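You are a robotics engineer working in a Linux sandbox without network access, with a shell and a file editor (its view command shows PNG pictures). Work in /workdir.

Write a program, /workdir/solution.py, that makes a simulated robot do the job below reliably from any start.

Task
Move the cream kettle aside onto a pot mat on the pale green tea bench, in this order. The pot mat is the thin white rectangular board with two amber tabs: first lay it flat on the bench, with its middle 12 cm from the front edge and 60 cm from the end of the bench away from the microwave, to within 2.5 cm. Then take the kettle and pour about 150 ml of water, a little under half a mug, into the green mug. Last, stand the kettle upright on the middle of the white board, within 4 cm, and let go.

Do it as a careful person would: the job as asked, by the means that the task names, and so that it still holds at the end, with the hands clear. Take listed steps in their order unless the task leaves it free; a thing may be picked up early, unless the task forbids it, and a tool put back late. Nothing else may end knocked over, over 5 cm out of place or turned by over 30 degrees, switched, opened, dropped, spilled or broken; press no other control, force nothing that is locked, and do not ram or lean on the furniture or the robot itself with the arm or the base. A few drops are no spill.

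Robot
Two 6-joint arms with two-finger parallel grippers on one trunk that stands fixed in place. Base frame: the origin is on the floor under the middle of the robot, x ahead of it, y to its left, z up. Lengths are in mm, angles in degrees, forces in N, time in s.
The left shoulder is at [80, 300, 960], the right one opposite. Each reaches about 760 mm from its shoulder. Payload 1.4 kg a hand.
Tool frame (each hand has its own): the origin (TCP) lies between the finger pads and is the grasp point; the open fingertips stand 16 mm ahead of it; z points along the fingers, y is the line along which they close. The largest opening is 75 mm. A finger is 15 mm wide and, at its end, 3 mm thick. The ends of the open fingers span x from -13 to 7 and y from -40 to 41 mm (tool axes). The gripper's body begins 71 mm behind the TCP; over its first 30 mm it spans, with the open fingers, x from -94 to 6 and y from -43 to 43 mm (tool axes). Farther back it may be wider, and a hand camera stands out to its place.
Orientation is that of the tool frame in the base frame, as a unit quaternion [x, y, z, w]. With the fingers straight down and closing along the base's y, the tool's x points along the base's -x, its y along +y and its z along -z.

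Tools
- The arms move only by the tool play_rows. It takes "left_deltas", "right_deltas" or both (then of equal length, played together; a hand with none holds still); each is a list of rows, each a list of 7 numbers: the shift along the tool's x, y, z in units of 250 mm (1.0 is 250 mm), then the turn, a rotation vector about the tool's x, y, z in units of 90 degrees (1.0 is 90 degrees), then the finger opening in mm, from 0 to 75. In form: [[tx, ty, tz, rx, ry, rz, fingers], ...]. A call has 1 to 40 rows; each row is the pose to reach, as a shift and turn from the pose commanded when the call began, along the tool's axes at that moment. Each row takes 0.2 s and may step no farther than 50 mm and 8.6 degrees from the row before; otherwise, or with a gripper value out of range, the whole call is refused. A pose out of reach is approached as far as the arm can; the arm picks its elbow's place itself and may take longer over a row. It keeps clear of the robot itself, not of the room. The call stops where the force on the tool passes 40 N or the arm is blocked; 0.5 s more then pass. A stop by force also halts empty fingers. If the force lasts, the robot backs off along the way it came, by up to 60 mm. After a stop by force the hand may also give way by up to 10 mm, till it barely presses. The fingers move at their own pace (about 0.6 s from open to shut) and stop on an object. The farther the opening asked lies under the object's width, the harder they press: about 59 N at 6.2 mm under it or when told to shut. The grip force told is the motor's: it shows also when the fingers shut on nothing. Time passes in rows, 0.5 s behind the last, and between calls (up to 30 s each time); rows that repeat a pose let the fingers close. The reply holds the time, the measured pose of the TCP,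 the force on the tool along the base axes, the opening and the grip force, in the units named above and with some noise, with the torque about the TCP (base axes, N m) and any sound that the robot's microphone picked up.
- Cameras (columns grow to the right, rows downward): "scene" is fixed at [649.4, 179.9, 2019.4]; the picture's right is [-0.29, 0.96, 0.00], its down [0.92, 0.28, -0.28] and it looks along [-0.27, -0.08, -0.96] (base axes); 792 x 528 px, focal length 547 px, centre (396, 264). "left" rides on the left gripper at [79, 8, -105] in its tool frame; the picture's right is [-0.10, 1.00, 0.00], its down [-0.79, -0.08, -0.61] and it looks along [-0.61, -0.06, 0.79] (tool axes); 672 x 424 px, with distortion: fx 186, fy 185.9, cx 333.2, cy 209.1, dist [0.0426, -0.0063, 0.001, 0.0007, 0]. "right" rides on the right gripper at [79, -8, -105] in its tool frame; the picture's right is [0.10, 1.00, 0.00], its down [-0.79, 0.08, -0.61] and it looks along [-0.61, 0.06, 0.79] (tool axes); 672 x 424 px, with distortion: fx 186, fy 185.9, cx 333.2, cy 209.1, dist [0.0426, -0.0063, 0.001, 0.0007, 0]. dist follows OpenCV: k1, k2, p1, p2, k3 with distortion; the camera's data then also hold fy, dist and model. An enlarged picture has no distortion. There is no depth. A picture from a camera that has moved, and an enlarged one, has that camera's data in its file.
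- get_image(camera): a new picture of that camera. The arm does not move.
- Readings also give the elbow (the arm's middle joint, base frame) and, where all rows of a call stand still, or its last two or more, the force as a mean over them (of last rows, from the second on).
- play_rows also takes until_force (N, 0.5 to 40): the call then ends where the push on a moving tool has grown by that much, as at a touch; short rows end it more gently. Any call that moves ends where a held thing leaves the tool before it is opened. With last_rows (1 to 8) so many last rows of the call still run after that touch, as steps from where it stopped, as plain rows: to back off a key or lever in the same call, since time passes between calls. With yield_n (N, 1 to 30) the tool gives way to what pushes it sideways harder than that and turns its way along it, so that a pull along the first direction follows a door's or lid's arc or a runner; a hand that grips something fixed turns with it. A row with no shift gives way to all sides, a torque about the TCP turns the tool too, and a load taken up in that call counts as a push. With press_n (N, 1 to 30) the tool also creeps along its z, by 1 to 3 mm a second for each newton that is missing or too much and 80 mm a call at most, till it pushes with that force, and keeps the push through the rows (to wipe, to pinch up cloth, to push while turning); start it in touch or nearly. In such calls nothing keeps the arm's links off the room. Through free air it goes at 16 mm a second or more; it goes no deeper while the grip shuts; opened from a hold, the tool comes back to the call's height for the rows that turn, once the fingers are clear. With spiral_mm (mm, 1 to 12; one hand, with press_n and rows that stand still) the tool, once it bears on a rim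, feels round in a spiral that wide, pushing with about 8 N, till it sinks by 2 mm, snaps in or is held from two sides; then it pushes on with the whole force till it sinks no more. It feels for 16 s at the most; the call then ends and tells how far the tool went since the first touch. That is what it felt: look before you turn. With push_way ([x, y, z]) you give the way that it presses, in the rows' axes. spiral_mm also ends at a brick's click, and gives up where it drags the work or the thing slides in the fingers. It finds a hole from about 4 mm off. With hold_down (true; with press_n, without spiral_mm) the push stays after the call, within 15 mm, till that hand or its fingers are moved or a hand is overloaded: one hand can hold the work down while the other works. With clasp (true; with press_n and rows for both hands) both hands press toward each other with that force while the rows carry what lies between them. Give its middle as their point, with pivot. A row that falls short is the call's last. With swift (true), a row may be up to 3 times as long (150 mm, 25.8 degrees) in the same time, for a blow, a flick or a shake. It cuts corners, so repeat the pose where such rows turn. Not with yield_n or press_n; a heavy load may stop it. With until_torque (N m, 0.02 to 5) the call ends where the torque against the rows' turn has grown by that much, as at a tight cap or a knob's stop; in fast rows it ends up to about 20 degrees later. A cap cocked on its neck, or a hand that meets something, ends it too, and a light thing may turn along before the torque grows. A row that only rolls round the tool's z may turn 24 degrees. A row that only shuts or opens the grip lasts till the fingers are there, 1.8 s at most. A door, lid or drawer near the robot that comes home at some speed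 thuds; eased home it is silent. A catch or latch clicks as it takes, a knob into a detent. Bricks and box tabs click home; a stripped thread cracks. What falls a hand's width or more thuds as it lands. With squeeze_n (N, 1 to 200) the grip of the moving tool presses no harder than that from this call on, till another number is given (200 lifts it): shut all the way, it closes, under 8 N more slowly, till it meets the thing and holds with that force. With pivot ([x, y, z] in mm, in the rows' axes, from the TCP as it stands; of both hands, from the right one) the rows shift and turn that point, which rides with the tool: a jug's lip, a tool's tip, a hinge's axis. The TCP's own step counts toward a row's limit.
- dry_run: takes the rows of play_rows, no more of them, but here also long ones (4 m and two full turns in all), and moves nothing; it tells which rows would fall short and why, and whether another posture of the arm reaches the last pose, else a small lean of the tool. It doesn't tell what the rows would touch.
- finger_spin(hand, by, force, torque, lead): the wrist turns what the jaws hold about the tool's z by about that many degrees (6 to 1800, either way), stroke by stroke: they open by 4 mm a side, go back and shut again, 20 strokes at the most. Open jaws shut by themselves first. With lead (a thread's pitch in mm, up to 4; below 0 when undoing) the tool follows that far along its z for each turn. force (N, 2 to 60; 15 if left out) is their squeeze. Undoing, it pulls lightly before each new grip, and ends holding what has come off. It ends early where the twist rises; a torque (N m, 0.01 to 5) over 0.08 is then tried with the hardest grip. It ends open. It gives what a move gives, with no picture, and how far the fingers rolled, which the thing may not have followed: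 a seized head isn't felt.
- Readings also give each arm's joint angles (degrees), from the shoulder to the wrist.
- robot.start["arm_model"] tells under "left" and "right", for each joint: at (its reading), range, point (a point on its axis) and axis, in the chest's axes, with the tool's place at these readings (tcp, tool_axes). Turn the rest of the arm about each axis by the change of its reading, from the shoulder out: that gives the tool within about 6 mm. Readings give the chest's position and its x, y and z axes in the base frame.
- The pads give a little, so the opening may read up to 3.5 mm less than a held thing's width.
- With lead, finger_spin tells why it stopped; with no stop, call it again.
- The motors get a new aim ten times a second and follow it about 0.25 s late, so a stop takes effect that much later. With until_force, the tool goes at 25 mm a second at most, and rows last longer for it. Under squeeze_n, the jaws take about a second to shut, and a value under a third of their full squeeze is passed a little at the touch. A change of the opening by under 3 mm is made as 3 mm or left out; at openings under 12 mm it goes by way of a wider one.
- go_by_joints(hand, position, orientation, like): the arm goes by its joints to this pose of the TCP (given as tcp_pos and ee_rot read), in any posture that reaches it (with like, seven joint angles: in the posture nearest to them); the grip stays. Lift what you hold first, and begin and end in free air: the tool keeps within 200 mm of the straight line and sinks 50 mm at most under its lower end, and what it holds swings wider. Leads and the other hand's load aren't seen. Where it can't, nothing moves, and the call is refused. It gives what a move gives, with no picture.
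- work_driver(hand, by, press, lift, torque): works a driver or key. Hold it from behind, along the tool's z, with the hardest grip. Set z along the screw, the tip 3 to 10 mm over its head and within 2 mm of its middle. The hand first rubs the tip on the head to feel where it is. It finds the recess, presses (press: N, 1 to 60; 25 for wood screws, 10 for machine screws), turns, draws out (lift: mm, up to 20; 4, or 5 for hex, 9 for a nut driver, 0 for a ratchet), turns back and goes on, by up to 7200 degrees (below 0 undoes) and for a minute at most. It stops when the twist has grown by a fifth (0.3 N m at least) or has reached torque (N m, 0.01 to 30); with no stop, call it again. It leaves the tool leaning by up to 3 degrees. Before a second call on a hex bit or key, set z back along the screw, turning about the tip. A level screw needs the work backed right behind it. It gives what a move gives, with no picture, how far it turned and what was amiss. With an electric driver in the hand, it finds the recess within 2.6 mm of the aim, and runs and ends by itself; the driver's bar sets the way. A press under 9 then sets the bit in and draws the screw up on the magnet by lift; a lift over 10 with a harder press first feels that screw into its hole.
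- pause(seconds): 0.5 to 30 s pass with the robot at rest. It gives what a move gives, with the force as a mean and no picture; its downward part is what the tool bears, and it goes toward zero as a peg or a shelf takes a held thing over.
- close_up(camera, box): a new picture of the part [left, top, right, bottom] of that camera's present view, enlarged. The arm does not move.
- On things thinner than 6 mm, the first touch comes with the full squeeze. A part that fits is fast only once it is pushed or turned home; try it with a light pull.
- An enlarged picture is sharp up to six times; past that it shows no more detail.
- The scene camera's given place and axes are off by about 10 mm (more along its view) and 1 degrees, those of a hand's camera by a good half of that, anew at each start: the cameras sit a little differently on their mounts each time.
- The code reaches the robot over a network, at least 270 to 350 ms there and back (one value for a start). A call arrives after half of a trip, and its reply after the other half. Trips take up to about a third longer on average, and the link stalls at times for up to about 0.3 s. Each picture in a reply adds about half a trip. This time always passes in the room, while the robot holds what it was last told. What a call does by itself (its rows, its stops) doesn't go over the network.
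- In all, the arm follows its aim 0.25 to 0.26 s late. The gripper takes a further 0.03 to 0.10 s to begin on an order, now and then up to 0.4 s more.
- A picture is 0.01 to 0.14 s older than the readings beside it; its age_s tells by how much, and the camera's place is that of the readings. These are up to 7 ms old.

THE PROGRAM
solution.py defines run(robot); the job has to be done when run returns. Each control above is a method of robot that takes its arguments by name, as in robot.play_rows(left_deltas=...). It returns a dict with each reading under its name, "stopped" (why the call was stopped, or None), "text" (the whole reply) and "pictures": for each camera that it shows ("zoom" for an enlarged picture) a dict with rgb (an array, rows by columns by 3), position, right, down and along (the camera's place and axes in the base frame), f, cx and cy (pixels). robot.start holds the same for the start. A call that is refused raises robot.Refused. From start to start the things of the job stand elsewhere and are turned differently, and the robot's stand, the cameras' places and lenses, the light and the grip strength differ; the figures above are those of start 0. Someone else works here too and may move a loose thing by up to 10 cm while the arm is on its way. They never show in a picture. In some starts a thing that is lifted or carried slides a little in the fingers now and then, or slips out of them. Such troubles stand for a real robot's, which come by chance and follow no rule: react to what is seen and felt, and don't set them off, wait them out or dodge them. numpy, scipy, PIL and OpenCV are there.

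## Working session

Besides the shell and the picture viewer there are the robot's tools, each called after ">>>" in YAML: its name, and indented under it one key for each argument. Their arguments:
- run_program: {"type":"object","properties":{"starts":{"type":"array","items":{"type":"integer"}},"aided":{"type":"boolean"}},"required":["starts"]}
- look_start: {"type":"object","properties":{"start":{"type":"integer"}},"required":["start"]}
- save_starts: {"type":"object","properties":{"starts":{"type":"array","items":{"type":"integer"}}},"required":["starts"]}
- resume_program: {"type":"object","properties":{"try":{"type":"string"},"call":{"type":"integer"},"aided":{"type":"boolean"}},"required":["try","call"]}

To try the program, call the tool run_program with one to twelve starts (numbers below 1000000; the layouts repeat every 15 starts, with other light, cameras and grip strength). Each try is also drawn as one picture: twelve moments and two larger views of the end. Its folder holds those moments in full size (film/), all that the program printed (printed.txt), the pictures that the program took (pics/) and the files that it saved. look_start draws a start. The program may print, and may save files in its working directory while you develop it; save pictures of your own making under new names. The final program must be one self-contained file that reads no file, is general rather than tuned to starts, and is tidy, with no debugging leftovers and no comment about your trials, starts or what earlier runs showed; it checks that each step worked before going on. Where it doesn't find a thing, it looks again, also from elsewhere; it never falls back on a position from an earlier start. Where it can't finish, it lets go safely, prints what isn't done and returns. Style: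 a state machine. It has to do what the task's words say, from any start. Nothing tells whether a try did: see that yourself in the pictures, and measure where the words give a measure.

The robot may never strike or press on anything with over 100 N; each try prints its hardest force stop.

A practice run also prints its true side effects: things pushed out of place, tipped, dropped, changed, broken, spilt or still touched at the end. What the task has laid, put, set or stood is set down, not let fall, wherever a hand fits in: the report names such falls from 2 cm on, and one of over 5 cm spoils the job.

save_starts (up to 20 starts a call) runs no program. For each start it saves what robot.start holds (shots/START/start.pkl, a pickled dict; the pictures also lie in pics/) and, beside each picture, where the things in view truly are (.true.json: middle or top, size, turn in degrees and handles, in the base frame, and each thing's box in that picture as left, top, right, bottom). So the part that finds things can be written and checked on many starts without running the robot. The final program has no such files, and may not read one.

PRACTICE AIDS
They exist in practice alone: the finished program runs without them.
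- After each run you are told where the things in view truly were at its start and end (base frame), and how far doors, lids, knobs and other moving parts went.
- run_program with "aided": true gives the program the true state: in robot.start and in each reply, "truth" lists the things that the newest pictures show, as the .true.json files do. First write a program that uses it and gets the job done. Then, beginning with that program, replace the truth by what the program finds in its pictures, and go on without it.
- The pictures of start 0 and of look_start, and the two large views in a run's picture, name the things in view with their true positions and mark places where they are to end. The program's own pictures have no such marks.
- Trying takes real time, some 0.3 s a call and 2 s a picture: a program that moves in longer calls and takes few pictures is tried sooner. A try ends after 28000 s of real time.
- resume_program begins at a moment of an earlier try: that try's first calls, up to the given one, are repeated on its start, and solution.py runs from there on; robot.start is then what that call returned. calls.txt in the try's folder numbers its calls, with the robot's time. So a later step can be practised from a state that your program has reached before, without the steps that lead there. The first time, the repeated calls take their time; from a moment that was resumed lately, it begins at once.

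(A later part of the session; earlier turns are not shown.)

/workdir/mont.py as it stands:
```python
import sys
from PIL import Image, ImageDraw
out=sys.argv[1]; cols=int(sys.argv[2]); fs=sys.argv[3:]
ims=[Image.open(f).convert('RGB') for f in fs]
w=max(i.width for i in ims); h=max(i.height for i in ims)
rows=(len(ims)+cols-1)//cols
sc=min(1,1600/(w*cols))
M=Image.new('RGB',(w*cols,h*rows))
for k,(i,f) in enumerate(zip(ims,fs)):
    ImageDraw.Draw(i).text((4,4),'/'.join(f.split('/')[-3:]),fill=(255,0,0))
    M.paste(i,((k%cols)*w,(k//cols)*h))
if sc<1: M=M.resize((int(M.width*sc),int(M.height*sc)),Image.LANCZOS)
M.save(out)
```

```bash
cd /workdir && cat exp5.py && cat exp1.py | head -120 && cat mock.py
```

```text
import sys; sys.path.insert(0,'/workdir')
from dev import *
from exp1 import kdist,HAND,cam,cr,cd,ca,jway,hand_zoom
from exp3 import slip
import pickle
DEPTH=4; UP=6
def kpose(mug,psi,th,back=5,left=0,up=0):
    Rk=turn(Z,psi)@turn(X,-th); z=max(1017,928+194*np.cos(np.radians(th)))+up
    return vec(*mug[:2],z)-heading(psi+90)*back-heading(psi)*left-Rk@SP,Rk
def viewpoint(Rr,mug,psi,full=False):
    poses=[kpose(mug,psi,50,40,30,50),kpose(mug,psi,60),kpose(mug,psi,88)]
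    K,Rk=kpose(mug,psi,62)
    see=np.r_[[mug+[0,0,-30]],K+np.array([[0,78,194],[60,0,195],[0,-60,195],[0,0,222],[0,70,90],[70,0,90]])@Rk.T]
    def ev(q,full=False):
        (a,B),P,A=Rr.chain(q); c=a+B@cam
        pts=np.r_[a+HAND@B.T,[P[2]+(P[3]-P[2])*t for t in (0,.3,.6,1)],P[4:5]]
        rad=np.r_[np.zeros(len(HAND)),np.full(5,45)]
        clr=min((kdist(pts,K,Rk)-rad).min() for K,Rk in poses)
        low=(pts[:,2]-rad).min()
        m=(see-c)@B; zz=np.maximum(m@ca,1); u,v=m@cr/zz,m@cd/zz
        hid=np.clip(np.minimum(np.minimum(.25+.85*(v+.1),.75)-np.abs(u-.05),v+.2),0,1)
        out=np.maximum(0,np.abs(u)-np.r_[1.25,[1.5]*6])+np.maximum(0,np.abs(v)-np.r_[.8,[.95]*6])
        d=c-mug; el=np.degrees(np.arctan2(d[2],np.hypot(*d[:2]))); az=np.degrees(np.arctan2(d[1],d[0]))
        off=az-(psi-90)
        if full: return f'el {el:.0f} off {off:.0f} dist {norm(d):.0f} clr {clr:.0f} low {low:.0f} u {u} v {v} hid {hid.sum():.2f} out {out.sum():.2f}'
        return -(min(el,58)+min(off,80)*.25-max(0,65-clr)-max(0,1120-low)-60*(hid.sum()+out.sum())-.01*norm(d))
    q=differential_evolution(ev,[(10,90),(0,100),(20,120),(-80,80),(15,165),(-110,110)],popsize=10,maxiter=60,seed=1,polish=False).x
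    print('!! view',q,ev(q,True))
    return q
def run(robot):
    s=robot.start; T=things(s)
    L=Arm(robot,'left'); Rr=Arm(robot,'right')
    h0=np.array(T['kettle']['handles'][0]); K0=h0+[0,125,-113]
    mug=true_mug(T); sc=s['pictures']['scene']
    R=tool_axes(0,5,-4)
    h=h0+[0,7,UP]+R[:,2]*DEPTH
    L.go((vec(330,260,1080),tool_axes(-10,65)),(vec(420,h[1]+110,1130),tool_axes(-20,30)),(h-190*R[:,2]+[0,30,20],R),opening=62)
    r=robot.get_image(camera='left'); hand_zoom(robot,'left',r['pictures']['left'],K0+[0,-30,100],150)
    L.go((h-90*R[:,2],R)); robot.get_image(camera='left')
    L.go((h,R),step=12)
    L.hold(5,opening=0); robot.get_image(camera='left')
    g,Rg=L.pose(); g=g-K0
    def tool(k): return k[0]+k[1]@g,k[1]@Rg
    L.load_at=Rg.T@(vec(0,0,60)-g)
    for psi in range(-20,-90,-2):
        q=np.array([0,-20,120,0,40,60.])
        for _ in range(3): q,e=L.solve(tool(kpose(mug,psi,80)),q)
        if q[4]<24: break
    L.follow([L.q]*3,weights=np.linspace(2,7,3))
    I=np.eye(3); end=kpose(mug,psi,50,40,30,50)
    mid=between((K0,I),end,.5); mid[0][2]=1055
    ks=fill_in([(K0,I),(K0+[-8,0,24],I)],5,5)+fill_in([(K0+[-8,0,24],I),(K0+[-65,0,95],I)],14,5)+fill_in([(K0+[-65,0,95],I),mid,end],19,3.5)
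    way=L.solve_way([tool(k) for k in ks])
    W=np.minimum(13.5,9+1.5*np.arange(len(way)))
    ok=L.follow(way,weights=W); slip(L.reply,L,g,Rg,f'carried {psi}')
    if not ok: return
    robot.get_image(camera='left')
    qv=viewpoint(Rr,mug,psi); via=qv.copy(); via[0]=-10
    Rr.follow(jway([Rr.q,vec(-36,-10,85,70,80,-50),via,qv],5),opening=0)
    r=robot.get_image(camera='right'); rc=r['pictures']['right']
    log=[]
    def pic(name,c,p,half,tag):
        r=hand_zoom(robot,name,c,p,half); log.append(dict(tag=tag,cam=name,t=L.reply['time_s'],k=true_k(L.reply),tool=L.pose(),mug=true_mug(things(L.reply)))); pickle.dump(log,open('log.pkl','wb'))
    pic('right',rc,mug,70,'empty')
    def regrip():
        nonlocal g,Rg
        K,Rk=true_k(L.reply); p,R=L.pose(); g,Rg=Rk.T@(p-K),Rk.T@R
    def info(tag):
        K,Rk=true_k(L.reply); print(L.reply['time_s'],tag,'tilt %.1f'%np.degrees(np.arccos(Rk[2,2])),'lip',turn(Z,-psi)@(K+Rk@SP-mug),'err',L.pose()[0]-L.aim[0],'dR',turn(Z,-psi)@rotvec(L.pose()[1]@L.aim[1].T),[l for l in L.reply['text'].split('\n') if 'heard' in l or 'stopped' in l])
    regrip(); L.go(tool(kpose(mug,psi,62,up=10))); info('ready'); regrip()
    pic('right',rc,mug+[0,0,70]-60*heading(psi+90),150,'ready'); pic('scene',sc,mug+[0,0,70]-60*heading(psi+90),150,'ready')
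    for th in (72,76,79,82,84,86):
        L.go(tool(kpose(mug,psi,th-9)),step=20,angle=4)
        L.go(tool(kpose(mug,psi,th)),angle=2,rest=2); info(th)
        pic('right',rc,mug+[0,0,20],80,f'pour{th}')
        L.go(tool(kpose(mug,psi,th-14)),angle=5,rest=1)
        L.go(tool(kpose(mug,psi,60,20,70)),step=20,angle=4); info('look')
        pic('right',rc,mug+[0,0,-20],60,f'look{th}'); pic('scene',sc,mug,60,f'look{th}')
    robot.get_image(camera='left')
import sys; sys.path.insert(0,'/workdir')
from dev import *
SP=vec(0,78,194)
def kpose(mug,psi,th,back=None,up=0):
    Rk=turn(Z,psi)@turn(X,-th); z=max(1022,928+194*np.cos(np.radians(th)))+up
    d=np.interp(th,[0,30,45,55],[80,45,22,15]) if back is None else back
    return vec(*mug[:2],z)-heading(psi+90)*d-Rk@SP,Rk
def kdist(P,K,Rk):
    l=(P-K)@Rk; r=np.hypot(l[...,0],l[...,1]); z=l[...,2]
    dr=r-(78-16*np.clip(z,0,205)/205); dz=np.maximum(-z,z-205)
    body=np.hypot(np.maximum(dr,0),np.maximum(dz,0))+np.minimum(np.maximum(dr,dz),0)
    hd=np.linalg.norm(np.stack([l[...,0],np.maximum(np.abs(l[...,1]+95)-35,0),np.maximum(np.abs(l[...,2]-115)-75,0)],-1),axis=-1)-14
    return np.minimum(body,hd)
cam=np.array([79,-8,-105.]); cr,cd,ca=np.array([.1,1,0]),np.array([-.79,.08,-.61]),np.array([-.61,.06,.79])
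HAND=np.array([[0,-40,16],[0,40,16],[0,0,-40],[-94,43,-71],[-94,-43,-71],[6,43,-71],[6,-43,-71],[100,0,-105],[80,25,-95],[80,-25,-95]])
def viewpoint(Rr,mug,psi):
    poses=[kpose(mug,psi,t) for t in (40,60,80)]
    def ev(q):
        (a,B),P,A=Rr.chain(q); c=a+B@cam
        pts=np.r_[a+HAND@B.T,[P[2]+(P[3]-P[2])*t for t in (0,.3,.6,1)],P[4:5]]
        rad=np.r_[np.zeros(len(HAND)),np.full(5,45)]
        clr=min((kdist(pts,K,Rk)-rad).min() for K,Rk in poses)
        low=(pts[:,2]-rad).min()
        m=B.T@(vec(*mug[:2],970)-c); u,v=m@cr/(m@ca),m@cd/(m@ca)
        d=c-mug; el=np.degrees(np.arctan2(d[2],np.hypot(*d[:2]))); az=np.degrees(np.arctan2(d[1],d[0]))
        off=az-(psi-90)
        return -(min(el,52)+min(off,90)*.6-max(0,60-clr)-max(0,1120-low)-100*(max(0,abs(u)-1.2)+max(0,-v-.7)+max(0,v-.1)+(m@ca<0)*10)-.01*np.linalg.norm(d))
    return differential_evolution(ev,[(10,90),(0,100),(20,120),(-80,80),(15,165),(-110,110)],popsize=10,maxiter=50,seed=1,polish=False).x
def jway(qs,step=4):
    out=[]
    for a,b in zip(qs,qs[1:]):
        n=int(np.ceil(np.abs(b-a).max()/step)); out+=[a+(b-a)*i/n for i in range(1,n+1)]
    return out
def hand_zoom(robot,name,c,p,half):
    d=p-c['position']; z=d@c['along']; x,y=d@c['right']/z,d@c['down']/z
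    if 'dist' in c:
        r2=x*x+y*y; k=1+c['dist'][0]*r2+c['dist'][1]*r2*r2; x*=k;y*=k
    u,v=c['cx']+c['f']*x,c['cy']+c['f']*y; h=half*c['f']/z; H,W=c['rgb'].shape[:2]
    return robot.close_up(camera=name,box=[int(max(0,u-1.5*h)),int(max(0,v-h)),int(min(W,u+1.5*h)),int(min(H,v+h))])
def run(robot):
    s=robot.start; T=things(s)
    L=Arm(robot,'left'); Rr=Arm(robot,'right')
    h0=np.array(T['kettle']['handles'][0]); K0=h0+[0,125,-113]
    mug=true_mug(T); print('mug',mug)
    h=h0+[3,8,4]
    R=tool_axes(0,5,-4)
    L.go((vec(330,260,1080),tool_axes(-10,65)),(vec(420,h[1]+110,1130),tool_axes(-20,30)),(h-110*R[:,2]+[0,0,10],R),opening=65); show(L,'pre')
    L.go((h,R),step=10); show(L,'in')
    L.settle(); show(L,'settled')
    L.hold(5,opening=0); show(L,'shut')
    g,Rg=L.pose(); g=g-K0
    def tool(k): return k[0]+k[1]@g,k[1]@Rg
    L.load_at=Rg.T@(vec(0,0,60)-g)
    for psi in range(-20,-90,-2):
        q=np.array([0,-20,120,0,40,60.])
        for _ in range(3): q,e=L.solve(tool(kpose(mug,psi,65)),q)
        if q[4]<26: break
    print('psi',psi)
    L.follow([L.q]*5,weights=np.linspace(2,9.5,5)); show(L,'preload')
    I=np.eye(3); end=kpose(mug,psi,38)
    mid=between((K0,I),end,.55); mid[0][2]=1045
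    ks=fill_in([(K0,I),(K0+[-4,0,24],I)],6,5)+fill_in([(K0+[-4,0,24],I),(K0+[-45,0,95],I)],12,5)+fill_in([(K0+[-45,0,95],I),mid,end],18,3.2)
    way=L.solve_way([tool(k) for k in ks]); print(len(way),[round(L.lead(q,13.5)) for q in way])
    W=np.minimum(13.5,10.5+np.arange(len(way)))
    ok=L.follow(way,weights=W); show(L,'carried')
    L.settle(); show(L,'settled')
    r=robot.get_image(camera='scene'); kt(r); sc=r['pictures']['scene']
    print('   want h',end[0]+end[1]@vec(0,-125,113),'lid',end[0]+end[1]@vec(0,-3,199))
    if not ok: return
    qv=viewpoint(Rr,mug,psi); via=qv.copy(); via[0]=-10
    print('view',qv)
    Rr.follow(jway([Rr.q,vec(-36,-10,85,70,80,-50),via,qv])); show(Rr,'view')
    r=robot.get_image(camera='right'); rc=r['pictures']['right']; kt(r)
    hand_zoom(robot,'right',rc,mug+[0,0,0],110)
    for th in np.arange(44,80,2.):
        k=kpose(mug,psi,th)
        L.go(tool(k),angle=1); show(L,th)
        r=hand_zoom(robot,'right',rc,mug,90); kt(r)
        print('   want h',k[0]+k[1]@vec(0,-125,113),'lid',k[0]+k[1]@vec(0,-3,199))
    hand_zoom(robot,'scene',sc,mug,90)
    L.go(tool(kpose(mug,psi,55)),tool(kpose(mug,psi,40)),angle=4); show(L,'back')
    r=hand_zoom(robot,'right',rc,mug,90); kt(r)
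    hand_zoom(robot,'scene',sc,mug,90)
import sys,pickle,json,glob,runpy,copy,numpy as np
from scipy.spatial.transform import Rotation as Rot
class Mock:
    class Refused(Exception): pass
    def __init__(s,i):
        s.start=pickle.load(open(f'/workdir/shots/{i}/start.pkl','rb'))
        T=[o for f in sorted(glob.glob(f'/workdir/shots/{i}/pics/*.true.json')) for o in json.load(open(f))['things']]
        s.start['truth']=T; s.r={k:v for k,v in s.start.items() if k!='pictures'}; s.n=0
    def play_rows(s,left_deltas=None,right_deltas=None,**k):
        a=sys._getframe(1).f_locals['self']; rows=np.array(left_deltas or right_deltas); assert len(rows)<=40
        d=np.diff(np.r_[np.zeros((1,7)),rows],axis=0); assert np.linalg.norm(d[:,:3],axis=1).max()<=.2001
        r=s.r=dict(s.r); r['time_s']=round(r['time_s']+.2*len(rows)+.9,1); r['text']=''; r['stopped']=None
        lead=a.lead(a.q,a.weight)
        if lead>100: print('!! LEAD at call end',round(lead))
        r[a.side+'_tcp_pos']=list(a.aim[0]); r[a.side+'_ee_rot']=list(Rot.from_matrix(a.aim[1]).as_quat()); r[a.side+'_joint angles']=list(np.insert(a.q,2,0))
        r[a.side+'_finger_gap']=max(a.opening,22.8) if a.side=='left' else a.opening
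        return r
    def pause(s,seconds): return s.r
    def get_image(s,camera): return {'pictures':{camera:s.start['pictures'][camera]},'truth':s.start['truth'],'text':'','stopped':None}
    def close_up(s,camera,box): return {'pictures':{'zoom':s.start['pictures'][camera]},'truth':s.start['truth'],'text':'','stopped':None}
if __name__=='__main__':
    import io,contextlib
    for i in map(int,sys.argv[2:]):
        m=Mock(i); b=io.StringIO()
        try:
            with contextlib.redirect_stdout(b): runpy.run_path(sys.argv[1])['run'](m)
        finally: print(i,'mock time',m.r['time_s'],[l for l in b.getvalue().split('\n') if l.startswith('!!')])
```

>>> run_program:
  starts: [1,13]
  aided: true

```text
start 1: the program ran to its end; ended at 96 s after 61 calls; force stops 0; side effects: kettle tipped; kettle is still touched; kettle doesn't lie flat; picture: runs/017_start1/film.png
truly, at the start (base frame, mm): place mat blank middle [446.0, -35.0, 902.0], turned -90.0 degrees; tea bench top [608.0, 250.0, 900.0], turned -90.0 degrees; kettle middle [688.0, 237.0, 1014.0], turned -90.0 degrees; mug middle [474.0, 459.0, 947.0], turned 50.0 degrees; teaspoon middle [370.0, -340.0, 907.0], turned -90.0 degrees; kitchen scale tare button middle [442.0, -375.0, 919.0], slid to -0.0 (shut 0.0, open 2.0); microwave timer dial middle [438.0, 566.0, 997.0], turned to 0.0 degrees (shut 0.0, open 300.0); microwave power dial middle [438.0, 566.0, 1094.0], turned to 180.0 degrees (shut 0.0, open 180.0); kettle switch middle [591.0, 213.0, 938.0], turned to 0.0 degrees (shut 0.0, open 14.0); kitchen scale middle [528.0, -320.0, 909.0], turned -90.0 degrees; toaster cancel button middle [543.0, 10.0, 938.0], slid to -0.0 (shut 0.0, open 2.0); kettle lid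 middle [689.0, 265.0, 1115.0], turned to -0.0 degrees (shut 0.0, open 82.0); kettle base middle [688.0, 268.0, 911.0], turned -90.0 degrees; tea bench first drawer middle [511.0, 580.0, 797.0], slid to 0.0 (shut 0.0, open 320.0); toaster browning dial middle [540.0, -50.0, 938.0], turned to 100.0 degrees (shut 0.0, open 250.0)
truly, at the end (base frame, mm): place mat blank middle [446.0, -35.0, 902.0], turned -90.0 degrees; tea bench top [608.0, 250.0, 900.0], turned -90.0 degrees; kettle middle [340.0, 341.0, 1132.0], turned -118.0 degrees; mug middle [475.0, 459.0, 947.0], turned 51.0 degrees; kettle lid middle [375.0, 428.0, 1178.0], turned to -0.0 degrees (shut 0.0, open 82.0); kettle switch middle [225.0, 312.0, 1093.0], turned to -0.0 degrees (shut 0.0, open 14.0); microwave power dial middle [438.0, 566.0, 1094.0], turned to 180.0 degrees (shut 0.0, open 180.0); microwave timer dial middle [438.0, 566.0, 997.0], turned to 0.0 degrees (shut 0.0, open 300.0)
truly, parts that move: kitchen scale tare button slides from 0 (shut) to 2 (open) mm: -0 at the start, -0 to -0 on the way, -0 at the end; microwave timer dial turns from 0 (shut) to 300 (open) degrees: 0 at the start, 0 to 0 on the way, 0 at the end; microwave power dial turns from 0 (shut) to 180 (open) degrees: 180 at the start, 180 to 180 on the way, 180 at the end; kettle switch turns from 0 (shut) to 14 (open) degrees: 0 at the start, 0 to 0 on the way, -0 at the end; toaster cancel button slides from 0 (shut) to 2 (open) mm: -0 at the start, -0 to -0 on the way, -0 at the end; kettle lid turns from 0 (shut) to 82 (open) degrees: -0 at the start, -0 to -0 on the way, -0 at the end; tea bench first drawer slides from 0 (shut) to 320 (open) mm: 0 at the start, 0 to 0 on the way, 0 at the end; toaster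 browning dial turns from 0 (shut) to 250 (open) degrees: 100 at the start, 100 to 100 on the way, 100 at the end
21.9 carried -28 d [-1.2  0.6 21.1] rot [ -4.2  18.8 -22. ] z 1031.0 gap 23.0 53.5 
!! view [  47.9   39.1   38.2   -5.5   34.5 -109.8] el 51 off 29 dist 504 clr 82 low 1120 u [1.2 1.2 1.4 0.9 1.  1.2 1.5] v [ 0.2  0.1  0.   0.  -0.   0.4  0.5] hid 0.00 out 0.00
40.4 ready tilt 61.2 lip [-4.3  3.1 35.4] err [1.7 2.9 3.5] dR [ 1.9 -0.2  0.2] []
44.4 72 tilt 70.3 lip [ 1.8 -0.5 28.3] err [0.1 0.9 1. ] dR [1.5 0.  0.1] []
49.1 look tilt 54.4 lip [-60.5  -8.2  81.7] err [-4.5 -0.2 31.3] dR [ 5.4 -7.3 -0.4] []
53.7 76 tilt 70.3 lip [ 9.8  8.2 78.5] err [-7.8 -0.4 42.1] dR [ 4.7 -7.2 -0.4] []
58.4 look tilt 51.6 lip [-79.4   0.4 116.2] err [-8.8  2.3 54.3] dR [  8.8 -11.3  -0. ] []
63.2 79 tilt 71.4 lip [ -5.2   9.1 114.3] err [-17.5  -1.8  74.3] dR [  7.3 -12.2  -0.8] []
68.0 look tilt 47.3 lip [-71.1  -5.5 140.1] err [-14.4  -6.2  69.4] dR [ 13.6 -14.6  -2.2] []
72.8 82 tilt 69.9 lip [  6.7   1.6 150.4] err [-30.7 -14.6 103.3] dR [ 11.4 -15.7  -3.6] []
76.6 look tilt 47.3 lip [-71.6  -3.4 137.8] err [-12.   -6.   67.4] dR [ 13.5 -14.1  -2. ] []
81.5 84 tilt 71.4 lip [  7.2   1.  151.5] err [-32.1 -16.4 105. ] dR [ 11.6 -15.7  -3.5] []
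85.4 look tilt 47.6 lip [-70.4  -5.2 135.7] err [-12.7  -6.6  66.4] dR [ 13.3 -14.3  -2.2] []
90.3 86 tilt 73.3 lip [  8.2   0.9 155. ] err [-34.1 -16.4 108.4] dR [ 11.5 -16.5  -4.2] []
95.1 look tilt 48.3 lip [-69.   -3.4 120.1] err [-3.8 -7.3 55.4] dR [ 12.  -11.1  -2.1] []

start 13: the program ran to its end; ended at 20 s after 10 calls; force stops 0; side effects: spilled 5 ml or g; kettle doesn't lie flat; something was spilt; picture: runs/017_start13/film.png
truly, at the start (base frame, mm): place mat blank middle [472.0, -237.0, 902.0], turned -90.0 degrees; tea bench top [608.0, 100.0, 900.0], turned -90.0 degrees; kettle middle [688.0, 87.0, 1014.0], turned -90.0 degrees; mug middle [447.0, 234.0, 947.0], turned 135.0 degrees; microwave power dial middle [438.0, 417.0, 1094.0], turned to 180.0 degrees (shut 0.0, open 180.0); teaspoon middle [417.0, -520.0, 907.0], turned -90.0 degrees; kitchen scale tare button middle [489.0, -555.0, 919.0], slid to -0.0 (shut 0.0, open 2.0); tea bench first drawer middle [511.0, 430.0, 797.0], slid to 0.0 (shut 0.0, open 320.0); kitchen scale middle [575.0, -500.0, 909.0], turned -90.0 degrees; microwave door middle [466.0, 646.0, 1041.0], turned to 0.0 degrees (shut 0.0, open 100.0); kettle switch middle [591.0, 63.0, 938.0], turned to 0.0 degrees (shut 0.0, open 14.0); tea bench second drawer middle [511.0, -230.0, 797.0], slid to 0.0 (shut 0.0, open 320.0); toaster browning dial middle [587.0, -230.0, 938.0], turned to 100.0 degrees (shut 0.0, open 250.0); kettle lid middle [689.0, 115.0, 1115.0], turned to -0.0 degrees (shut 0.0, open 82.0); kettle base middle [688.0, 118.0, 911.0], turned -90.0 degrees
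truly, at the end (base frame, mm): place mat blank middle [472.0, -237.0, 902.0], turned -90.0 degrees; kettle middle [603.0, -2.0, 1007.0], turned -116.0 degrees; mug middle [447.0, 234.0, 947.0], turned 135.0 degrees; kettle lid middle [595.0, -9.0, 1111.0], turned to -0.0 degrees (shut 0.0, open 82.0); teaspoon middle [417.0, -520.0, 907.0], turned -90.0 degrees; kitchen scale tare button middle [489.0, -555.0, 919.0], slid to -0.0 (shut 0.0, open 2.0); kitchen scale middle [575.0, -500.0, 909.0], turned -90.0 degrees; kettle switch middle [522.0, 45.0, 923.0], turned to -0.0 degrees (shut 0.0, open 14.0); toaster lever middle [696.0, -200.0, 1026.0], slid to -0.0 (shut 0.0, open 76.0); toaster cancel button middle [590.0, -170.0, 938.0], slid to -0.0 (shut 0.0, open 2.0); kettle base middle [688.0, 118.0, 911.0], turned -90.0 degrees; toaster middle [727.0, -200.0, 995.0], turned -90.0 degrees; tea bench second drawer middle [511.0, -230.0, 797.0], slid to 0.0 (shut 0.0, open 320.0); toaster browning dial middle [587.0, -230.0, 938.0], turned to 100.0 degrees (shut 0.0, open 250.0); microwave power dial middle [438.0, 417.0, 1094.0], turned to 180.0 degrees (shut 0.0, open 180.0)
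truly, parts that move: microwave power dial turns from 0 (shut) to 180 (open) degrees: 180 at the start, 180 to 180 on the way, 180 at the end; kitchen scale tare button slides from 0 (shut) to 2 (open) mm: -0 at the start, -0 to -0 on the way, -0 at the end; tea bench first drawer slides from 0 (shut) to 320 (open) mm: 0 at the start, 0 to 0 on the way, 0 at the end; microwave door turns from 0 (shut) to 100 (open) degrees: 0 at the start, 0 to 0 on the way, 0 at the end; kettle switch turns from 0 (shut) to 14 (open) degrees: 0 at the start, 0 to 0 on the way, -0 at the end; tea bench second drawer slides from 0 (shut) to 320 (open) mm: 0 at the start, 0 to 0 on the way, 0 at the end; toaster browning dial turns from 0 (shut) to 250 (open) degrees: 100 at the start, 100 to 100 on the way, 100 at the end; kettle lid turns from 0 (shut) to 82 (open) degrees: -0 at the start, -0 to -0 on the way, -0 at the end
19.7 carried -58 d [-49.2 188.5 242. ] rot [ 22.9  12.4 -23.4] z 925.0 gap 0.0 42.2 stopped in row 16 (left hand): the held thing left the tool; the commanded pose is now the measured one
```

```bash
cd /workdir && cat runs/017_start1/calls.txt | head -70; cat exp3.py | head -30; ls runs/017_start1/pics runs/017_start13/pics; cat runs/017_start13/calls.txt
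```

```text
1 5.1 s play_rows
2 5.4 s get_image
3 5.8 s close_up
4 7.7 s play_rows
5 8.0 s get_image
6 10.6 s play_rows
7 12.7 s play_rows
8 13.0 s get_image
9 14.6 s play_rows
10 21.9 s play_rows
11 22.1 s get_image
12 32.0 s play_rows
13 37.4 s play_rows
14 37.7 s get_image
15 38.2 s close_up
16 40.4 s play_rows
17 40.6 s close_up
18 41.0 s close_up
19 42.2 s play_rows
20 44.4 s play_rows
21 44.7 s close_up
22 47.1 s play_rows
23 49.1 s play_rows
24 49.4 s close_up
25 49.8 s close_up
26 51.5 s play_rows
27 53.7 s play_rows
28 54.0 s close_up
29 56.4 s play_rows
30 58.4 s play_rows
31 58.7 s close_up
32 59.1 s close_up
33 61.1 s play_rows
34 63.2 s play_rows
35 63.5 s close_up
36 66.0 s play_rows
37 68.0 s play_rows
38 68.2 s close_up
39 68.7 s close_up
40 70.6 s play_rows
41 72.8 s play_rows
42 73.1 s close_up
43 75.0 s play_rows
44 76.6 s play_rows
45 76.9 s close_up
46 77.3 s close_up
47 79.2 s play_rows
48 81.5 s play_rows
49 81.7 s close_up
50 83.7 s play_rows
51 85.4 s play_rows
52 85.7 s close_up
53 86.1 s close_up
54 88.1 s play_rows
55 90.3 s play_rows
56 90.5 s close_up
57 93.0 s play_rows
58 95.1 s play_rows
59 95.3 s close_up
60 95.8 s close_up
61 96.2 s get_image
import sys; sys.path.insert(0,'/workdir')
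from dev import *
DEPTH=4; UP=10
def slip(r,L,g,Rg,tag):
    try: K,Rk=true_k(r)
    except KeyError: print(tag,'no truth',list(things(r))); return
    p,R=L.pose()
    print(L.reply['time_s'],tag,'d',Rk.T@(p-K)-g,'rot',rotvec(Rg@(Rk.T@R).T),'z',K[2].round(),'gap',L.read('finger_gap'),L.read('grip_force'),L.reply['stopped'] or '')
def run(robot):
    s=robot.start; T=things(s)
    L=Arm(robot,'left')
    h0=np.array(T['kettle']['handles'][0]); K0=h0+[0,125,-113]
    mug=true_mug(T)
    R=tool_axes(0,5,-4)
    h=h0+[0,7,UP]+R[:,2]*DEPTH
    L.go((vec(330,260,1080),tool_axes(-10,65)),(vec(420,h[1]+110,1130),tool_axes(-20,30)),(h-110*R[:,2]+[0,0,10],R),opening=62)
    L.go((h,R),step=12)
    L.hold(5,opening=0)
    g,Rg=L.pose(); g=g-K0
    slip(robot.get_image(camera='scene'),L,g,Rg,'shut')
    def tool(k): return k[0]+k[1]@g,k[1]@Rg
    L.load_at=Rg.T@(vec(0,0,60)-g)
    I=np.eye(3); A=vec(440,K0[1]-60,1020)
    ks=fill_in([(K0,I),(K0,I),(K0,I),(K0,I),(K0+[-8,0,24],I)],5,5)+fill_in([(K0+[-8,0,24],I),(K0+[-65,0,95],I),(A,turn(Z,5))],16,5)
    way=L.solve_way([tool(k) for k in ks])
    W=np.minimum(13.5,3+2*np.arange(len(way)))
    ok=L.follow(way,weights=W); slip(L.reply,L,g,Rg,'carried')
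    slip(robot.get_image(camera='scene'),L,g,Rg,'pic')
    for i in range(5):
        for d in ([-60,40,0],[-60,40,60],[-10,20,60],[0,0,0]):
runs/017_start1/pics:
000_left.json
000_left.png
000_right.json
000_right.png
000_scene.json
000_scene.png
003_left.json
003_left.png
004_zoom.json
004_zoom.png
006_left.json
006_left.png
010_left.json
010_left.png
014_left.json
014_left.png
019_right.json
019_right.png
020_zoom.json
020_zoom.png
022_zoom.json
022_zoom.png
023_zoom.json
023_zoom.png
027_zoom.json
027_zoom.png
030_zoom.json
030_zoom.png
031_zoom.json
031_zoom.png
035_zoom.json
035_zoom.png
039_zoom.json
039_zoom.png
040_zoom.json
040_zoom.png
044_zoom.json
044_zoom.png
047_zoom.json
047_zoom.png
048_zoom.json
048_zoom.png
052_zoom.json
052_zoom.png
056_zoom.json
056_zoom.png
057_zoom.json
057_zoom.png
061_zoom.json
061_zoom.png
064_zoom.json
064_zoom.png
065_zoom.json
065_zoom.png
069_zoom.json
069_zoom.png
073_zoom.json
073_zoom.png
074_zoom.json
074_zoom.png
075_left.json
075_left.png

runs/017_start13/pics:
000_left.json
000_left.png
000_right.json
000_right.png
000_scene.json
000_scene.png
002_left.json
002_left.png
004_zoom.json
004_zoom.png
006_left.json
006_left.png
010_left.json
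010_left.png
1 5.0 s play_rows
2 5.3 s get_image
3 5.9 s close_up
4 8.0 s play_rows
5 8.4 s get_image
6 11.1 s play_rows
7 13.4 s play_rows
8 13.8 s get_image
9 15.5 s play_rows
10 19.7 s play_rows
```

View /workdir/runs/017_start1/film.png

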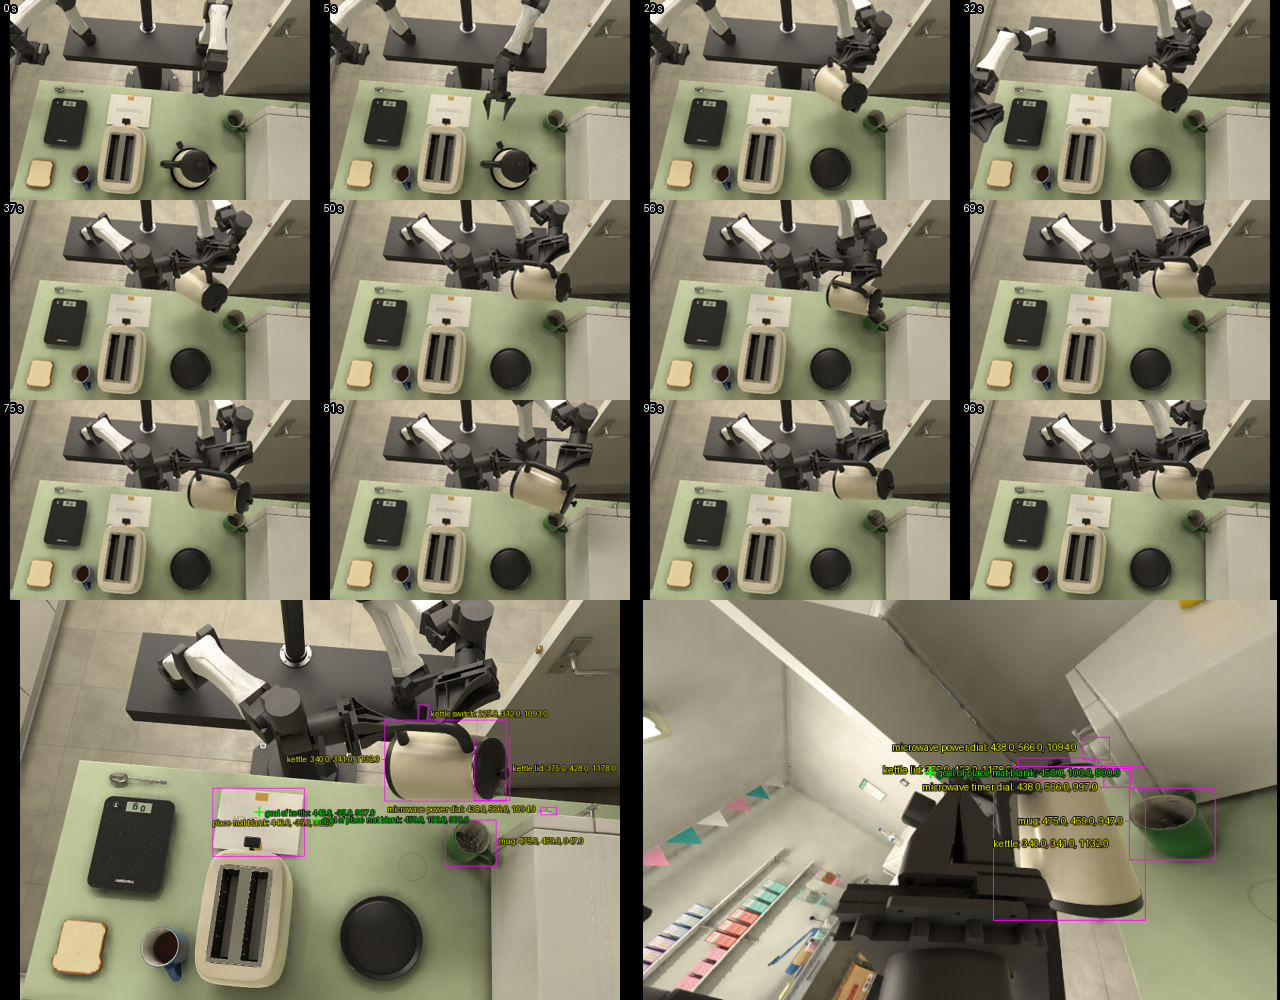

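View /workdir/runs/017_start13/film.png

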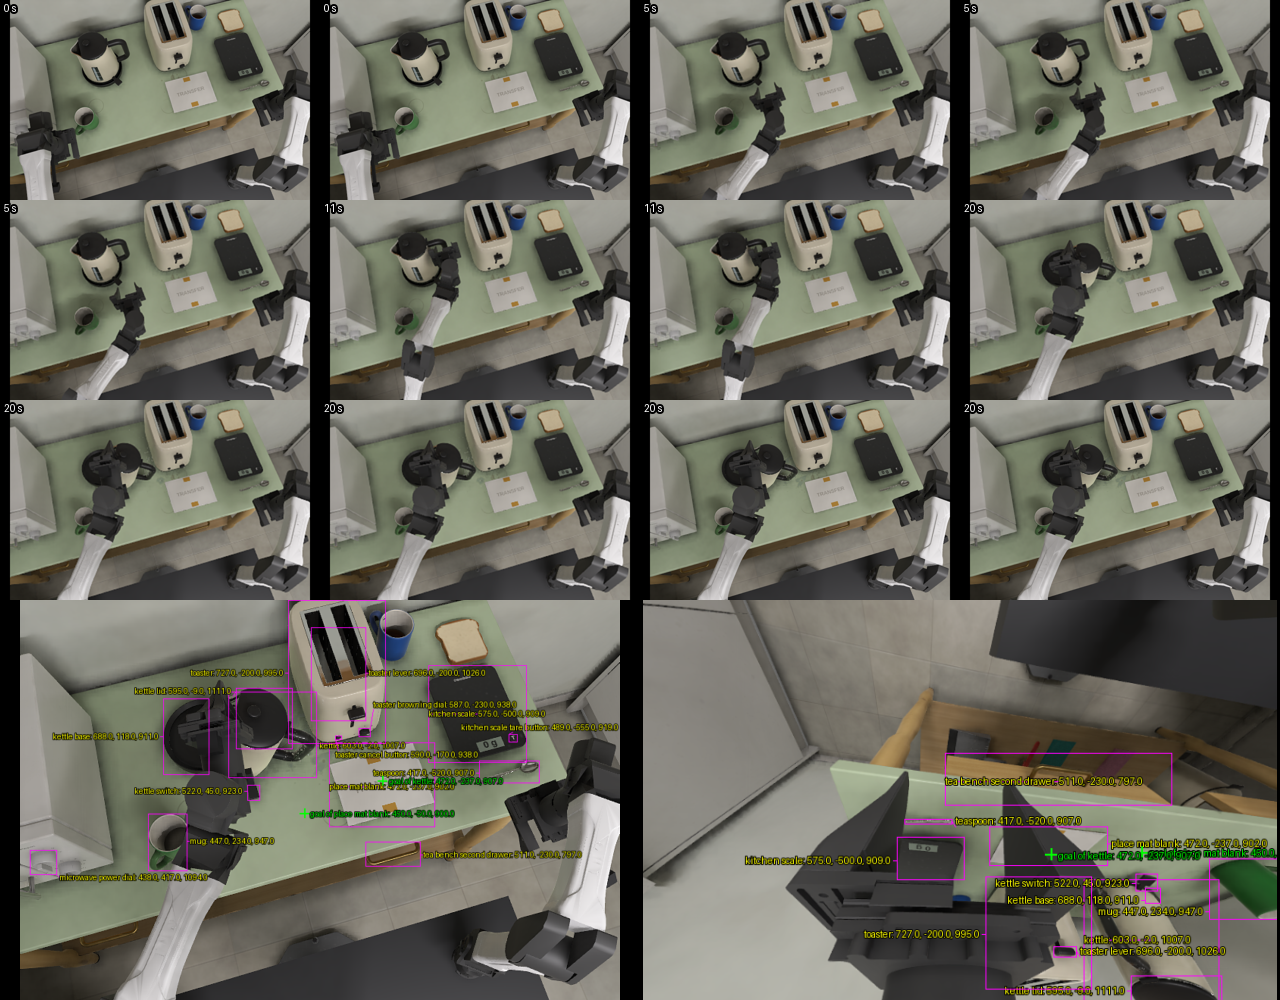

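```bash
cd /workdir && ls runs; for d in runs/00[6-9]* runs/01[0-6]*; do echo "== $d"; grep -h -E " d \[" $d/printed.txt | cut -c1-150 | awk 'NR<=3 || NR%6==0' | head -7; done; python3 mont.py tmp/m.png 2 runs/017_start1/pics/010_left.png runs/017_start1/pics/014_left.png runs/017_start13/pics/010_left.png runs/017_start1/pics/006_left.png
```

```text
002_start13
003_start13
004_start13
005_start13
006_start13
007_start13
008_start13
009_start13
010_start13
011_start1
011_start13
012_start0
012_start13
012_start28
013_start13
013_start28
014_start13
014_start28
015_start13
015_start28
016_start13
016_start3
016_start4
016_start6
017_start1
017_start13
== runs/006_start13
== runs/007_start13
== runs/008_start13
== runs/009_start13
== runs/010_start13
== runs/011_start1
== runs/011_start13
== runs/012_start0
== runs/012_start13
== runs/012_start28
== runs/013_start13
== runs/013_start28
== runs/014_start13
10.6 shut d [0. 0. 0.] rot [0. 0. 0.] z 916.0 gap 22.8 58.3 
17.6 carried d [1.  1.5 4.4] rot [-1.7 -0.3  0.1] z 1015.0 gap 23.1 57.9 
17.6 pic d [1.  1.5 4.4] rot [-1.7 -0.3  0.1] z 1015.0 gap 23.1 57.9 
== runs/014_start28
10.3 shut d [0. 0. 0.] rot [0. 0. 0.] z 916.0 gap 22.8 57.8 
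17.3 carried d [0.5 0.6 4.4] rot [-2.1  0.3  0.5] z 1019.0 gap 23.0 58.2 
17.3 pic d [0.5 0.7 4.4] rot [-2.   0.5  0.2] z 1019.0 gap 23.0 58.2 
== runs/015_start13
10.6 shut d [0. 0. 0.] rot [0. 0. 0.] z 916.0 gap 22.8 58.3 
17.6 carried d [0.8 2.2 7.1] rot [-1.6 -0.4 -0.5] z 1010.0 gap 23.1 57.9 
17.6 pic d [0.8 2.2 7.1] rot [-1.6 -0.4 -0.5] z 1010.0 gap 23.1 57.9 
23.1 mv d [2.9 4.7 6.3] rot [-2.  -0.1 -0.2] z 1076.0 gap 23.1 58.1 
33.1 mv d [1.1 1.9 6.9] rot [-1.7 -0.2 -0.1] z 1016.0 gap 23.1 58.4 
42.9 mv d [3.2 4.4 6. ] rot [-1.8  0.  -0.2] z 1075.0 gap 23.1 57.9 
51.3 pic d [0.3 1.4 6.3] rot [-2.   0.1  0.3] z 1017.0 gap 23.1 57.6 
== runs/015_start28
10.4 shut d [ 0. -1.  0.] rot [0. 0. 0.] z 916.0 gap 22.8 57.8 
17.4 carried d [1.1 1.1 3.8] rot [-1.8  0.2 -0.1] z 1014.0 gap 23.0 57.8 
17.4 pic d [1.1 1.1 3.8] rot [-1.8  0.2 -0.1] z 1014.0 gap 23.0 57.8 
22.7 mv d [3.6 2.9 2.3] rot [-1.9  0.2 -0.1] z 1083.0 gap 23.0 57.4 
32.5 mv d [-2.6  2.  15.3] rot [-2.7  3.6  0.2] z 1005.0 gap 23.1 57.6 
42.0 mv d [-3.8  4.1 18.2] rot [-3.4  4.8 -0.4] z 1061.0 gap 23.2 58.1 
50.1 pic d [-8.2  1.6 20.8] rot [-4.5  5.7 -1.8] z 995.0 gap 23.5 57.8 
== runs/016_start13
20.4 carried -58 d [-4.7  5.  15.4] rot [ 0.7  0.4 -1. ] z 981.0 gap 22.8 58.1 
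22.1 55 d [-4.5  4.6 16. ] rot [ 1.3  0.4 -1.3] z 1004.0 gap 22.8 57.8 
23.8 65 d [-4.6  3.3 17.4] rot [ 1.6  0.4 -1.3] z 1021.0 gap 22.8 58.1 
28.9 35 d [-4.8  5.1 14.4] rot [ 1.6  0.5 -0.9] z 988.0 gap 22.8 58.1 
== runs/016_start3
20.0 carried -54 d [-4.1 17.5 23.3] rot [ 1.4  1.3 -2.6] z 983.0 gap 22.9 56.1 
21.7 55 d [-3.3 15.9 26.8] rot [ 2.2  2.  -2.7] z 1005.0 gap 22.7 56.1 
23.3 65 d [-2.6 14.6 30.2] rot [ 3.1  2.4 -2.4] z 1023.0 gap 22.7 55.8 
28.3 35 d [-4.5 16.6 20.1] rot [ 1.6  1.1 -2.3] z 989.0 gap 22.7 56.3 
== runs/016_start4
20.6 carried -58 d [ 1.3 -7.4  0.7] rot [-1.4  1.2  1.6] z 986.0 gap 21.8 59.3 
22.4 55 d [ 0.7 -8.1 -1.9] rot [-1.4  0.2  1.4] z 1005.0 gap 21.8 59.6 
24.0 65 d [ 1.6 -8.1 -4. ] rot [-1.1  0.1  1.4] z 1024.0 gap 21.8 59.1 
29.4 35 d [ 4.7 -8.1  3.9] rot [-0.4  1.6  0.2] z 911.0 gap 21.2 58.9 stopped in row 4 (left hand): the arm was blocked; the commanded pose is now the
== runs/016_start6
19.6 carried -52 d [ 2.7 -8.  -2.7] rot [-2.4 -0.2  1.3] z 985.0 gap 21.8 58.2 
21.2 55 d [ 2.9 -9.  -5.1] rot [-2.2 -0.2  1.2] z 1008.0 gap 21.8 57.9 
22.8 65 d [ 2.3 -8.6 -6.4] rot [-1.9 -0.4  1.3] z 1025.0 gap 21.8 58.1 
27.7 35 d [ 3.2 -9.  -1.2] rot [-2.1  0.3  1.4] z 993.0 gap 21.8 57.9 
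```

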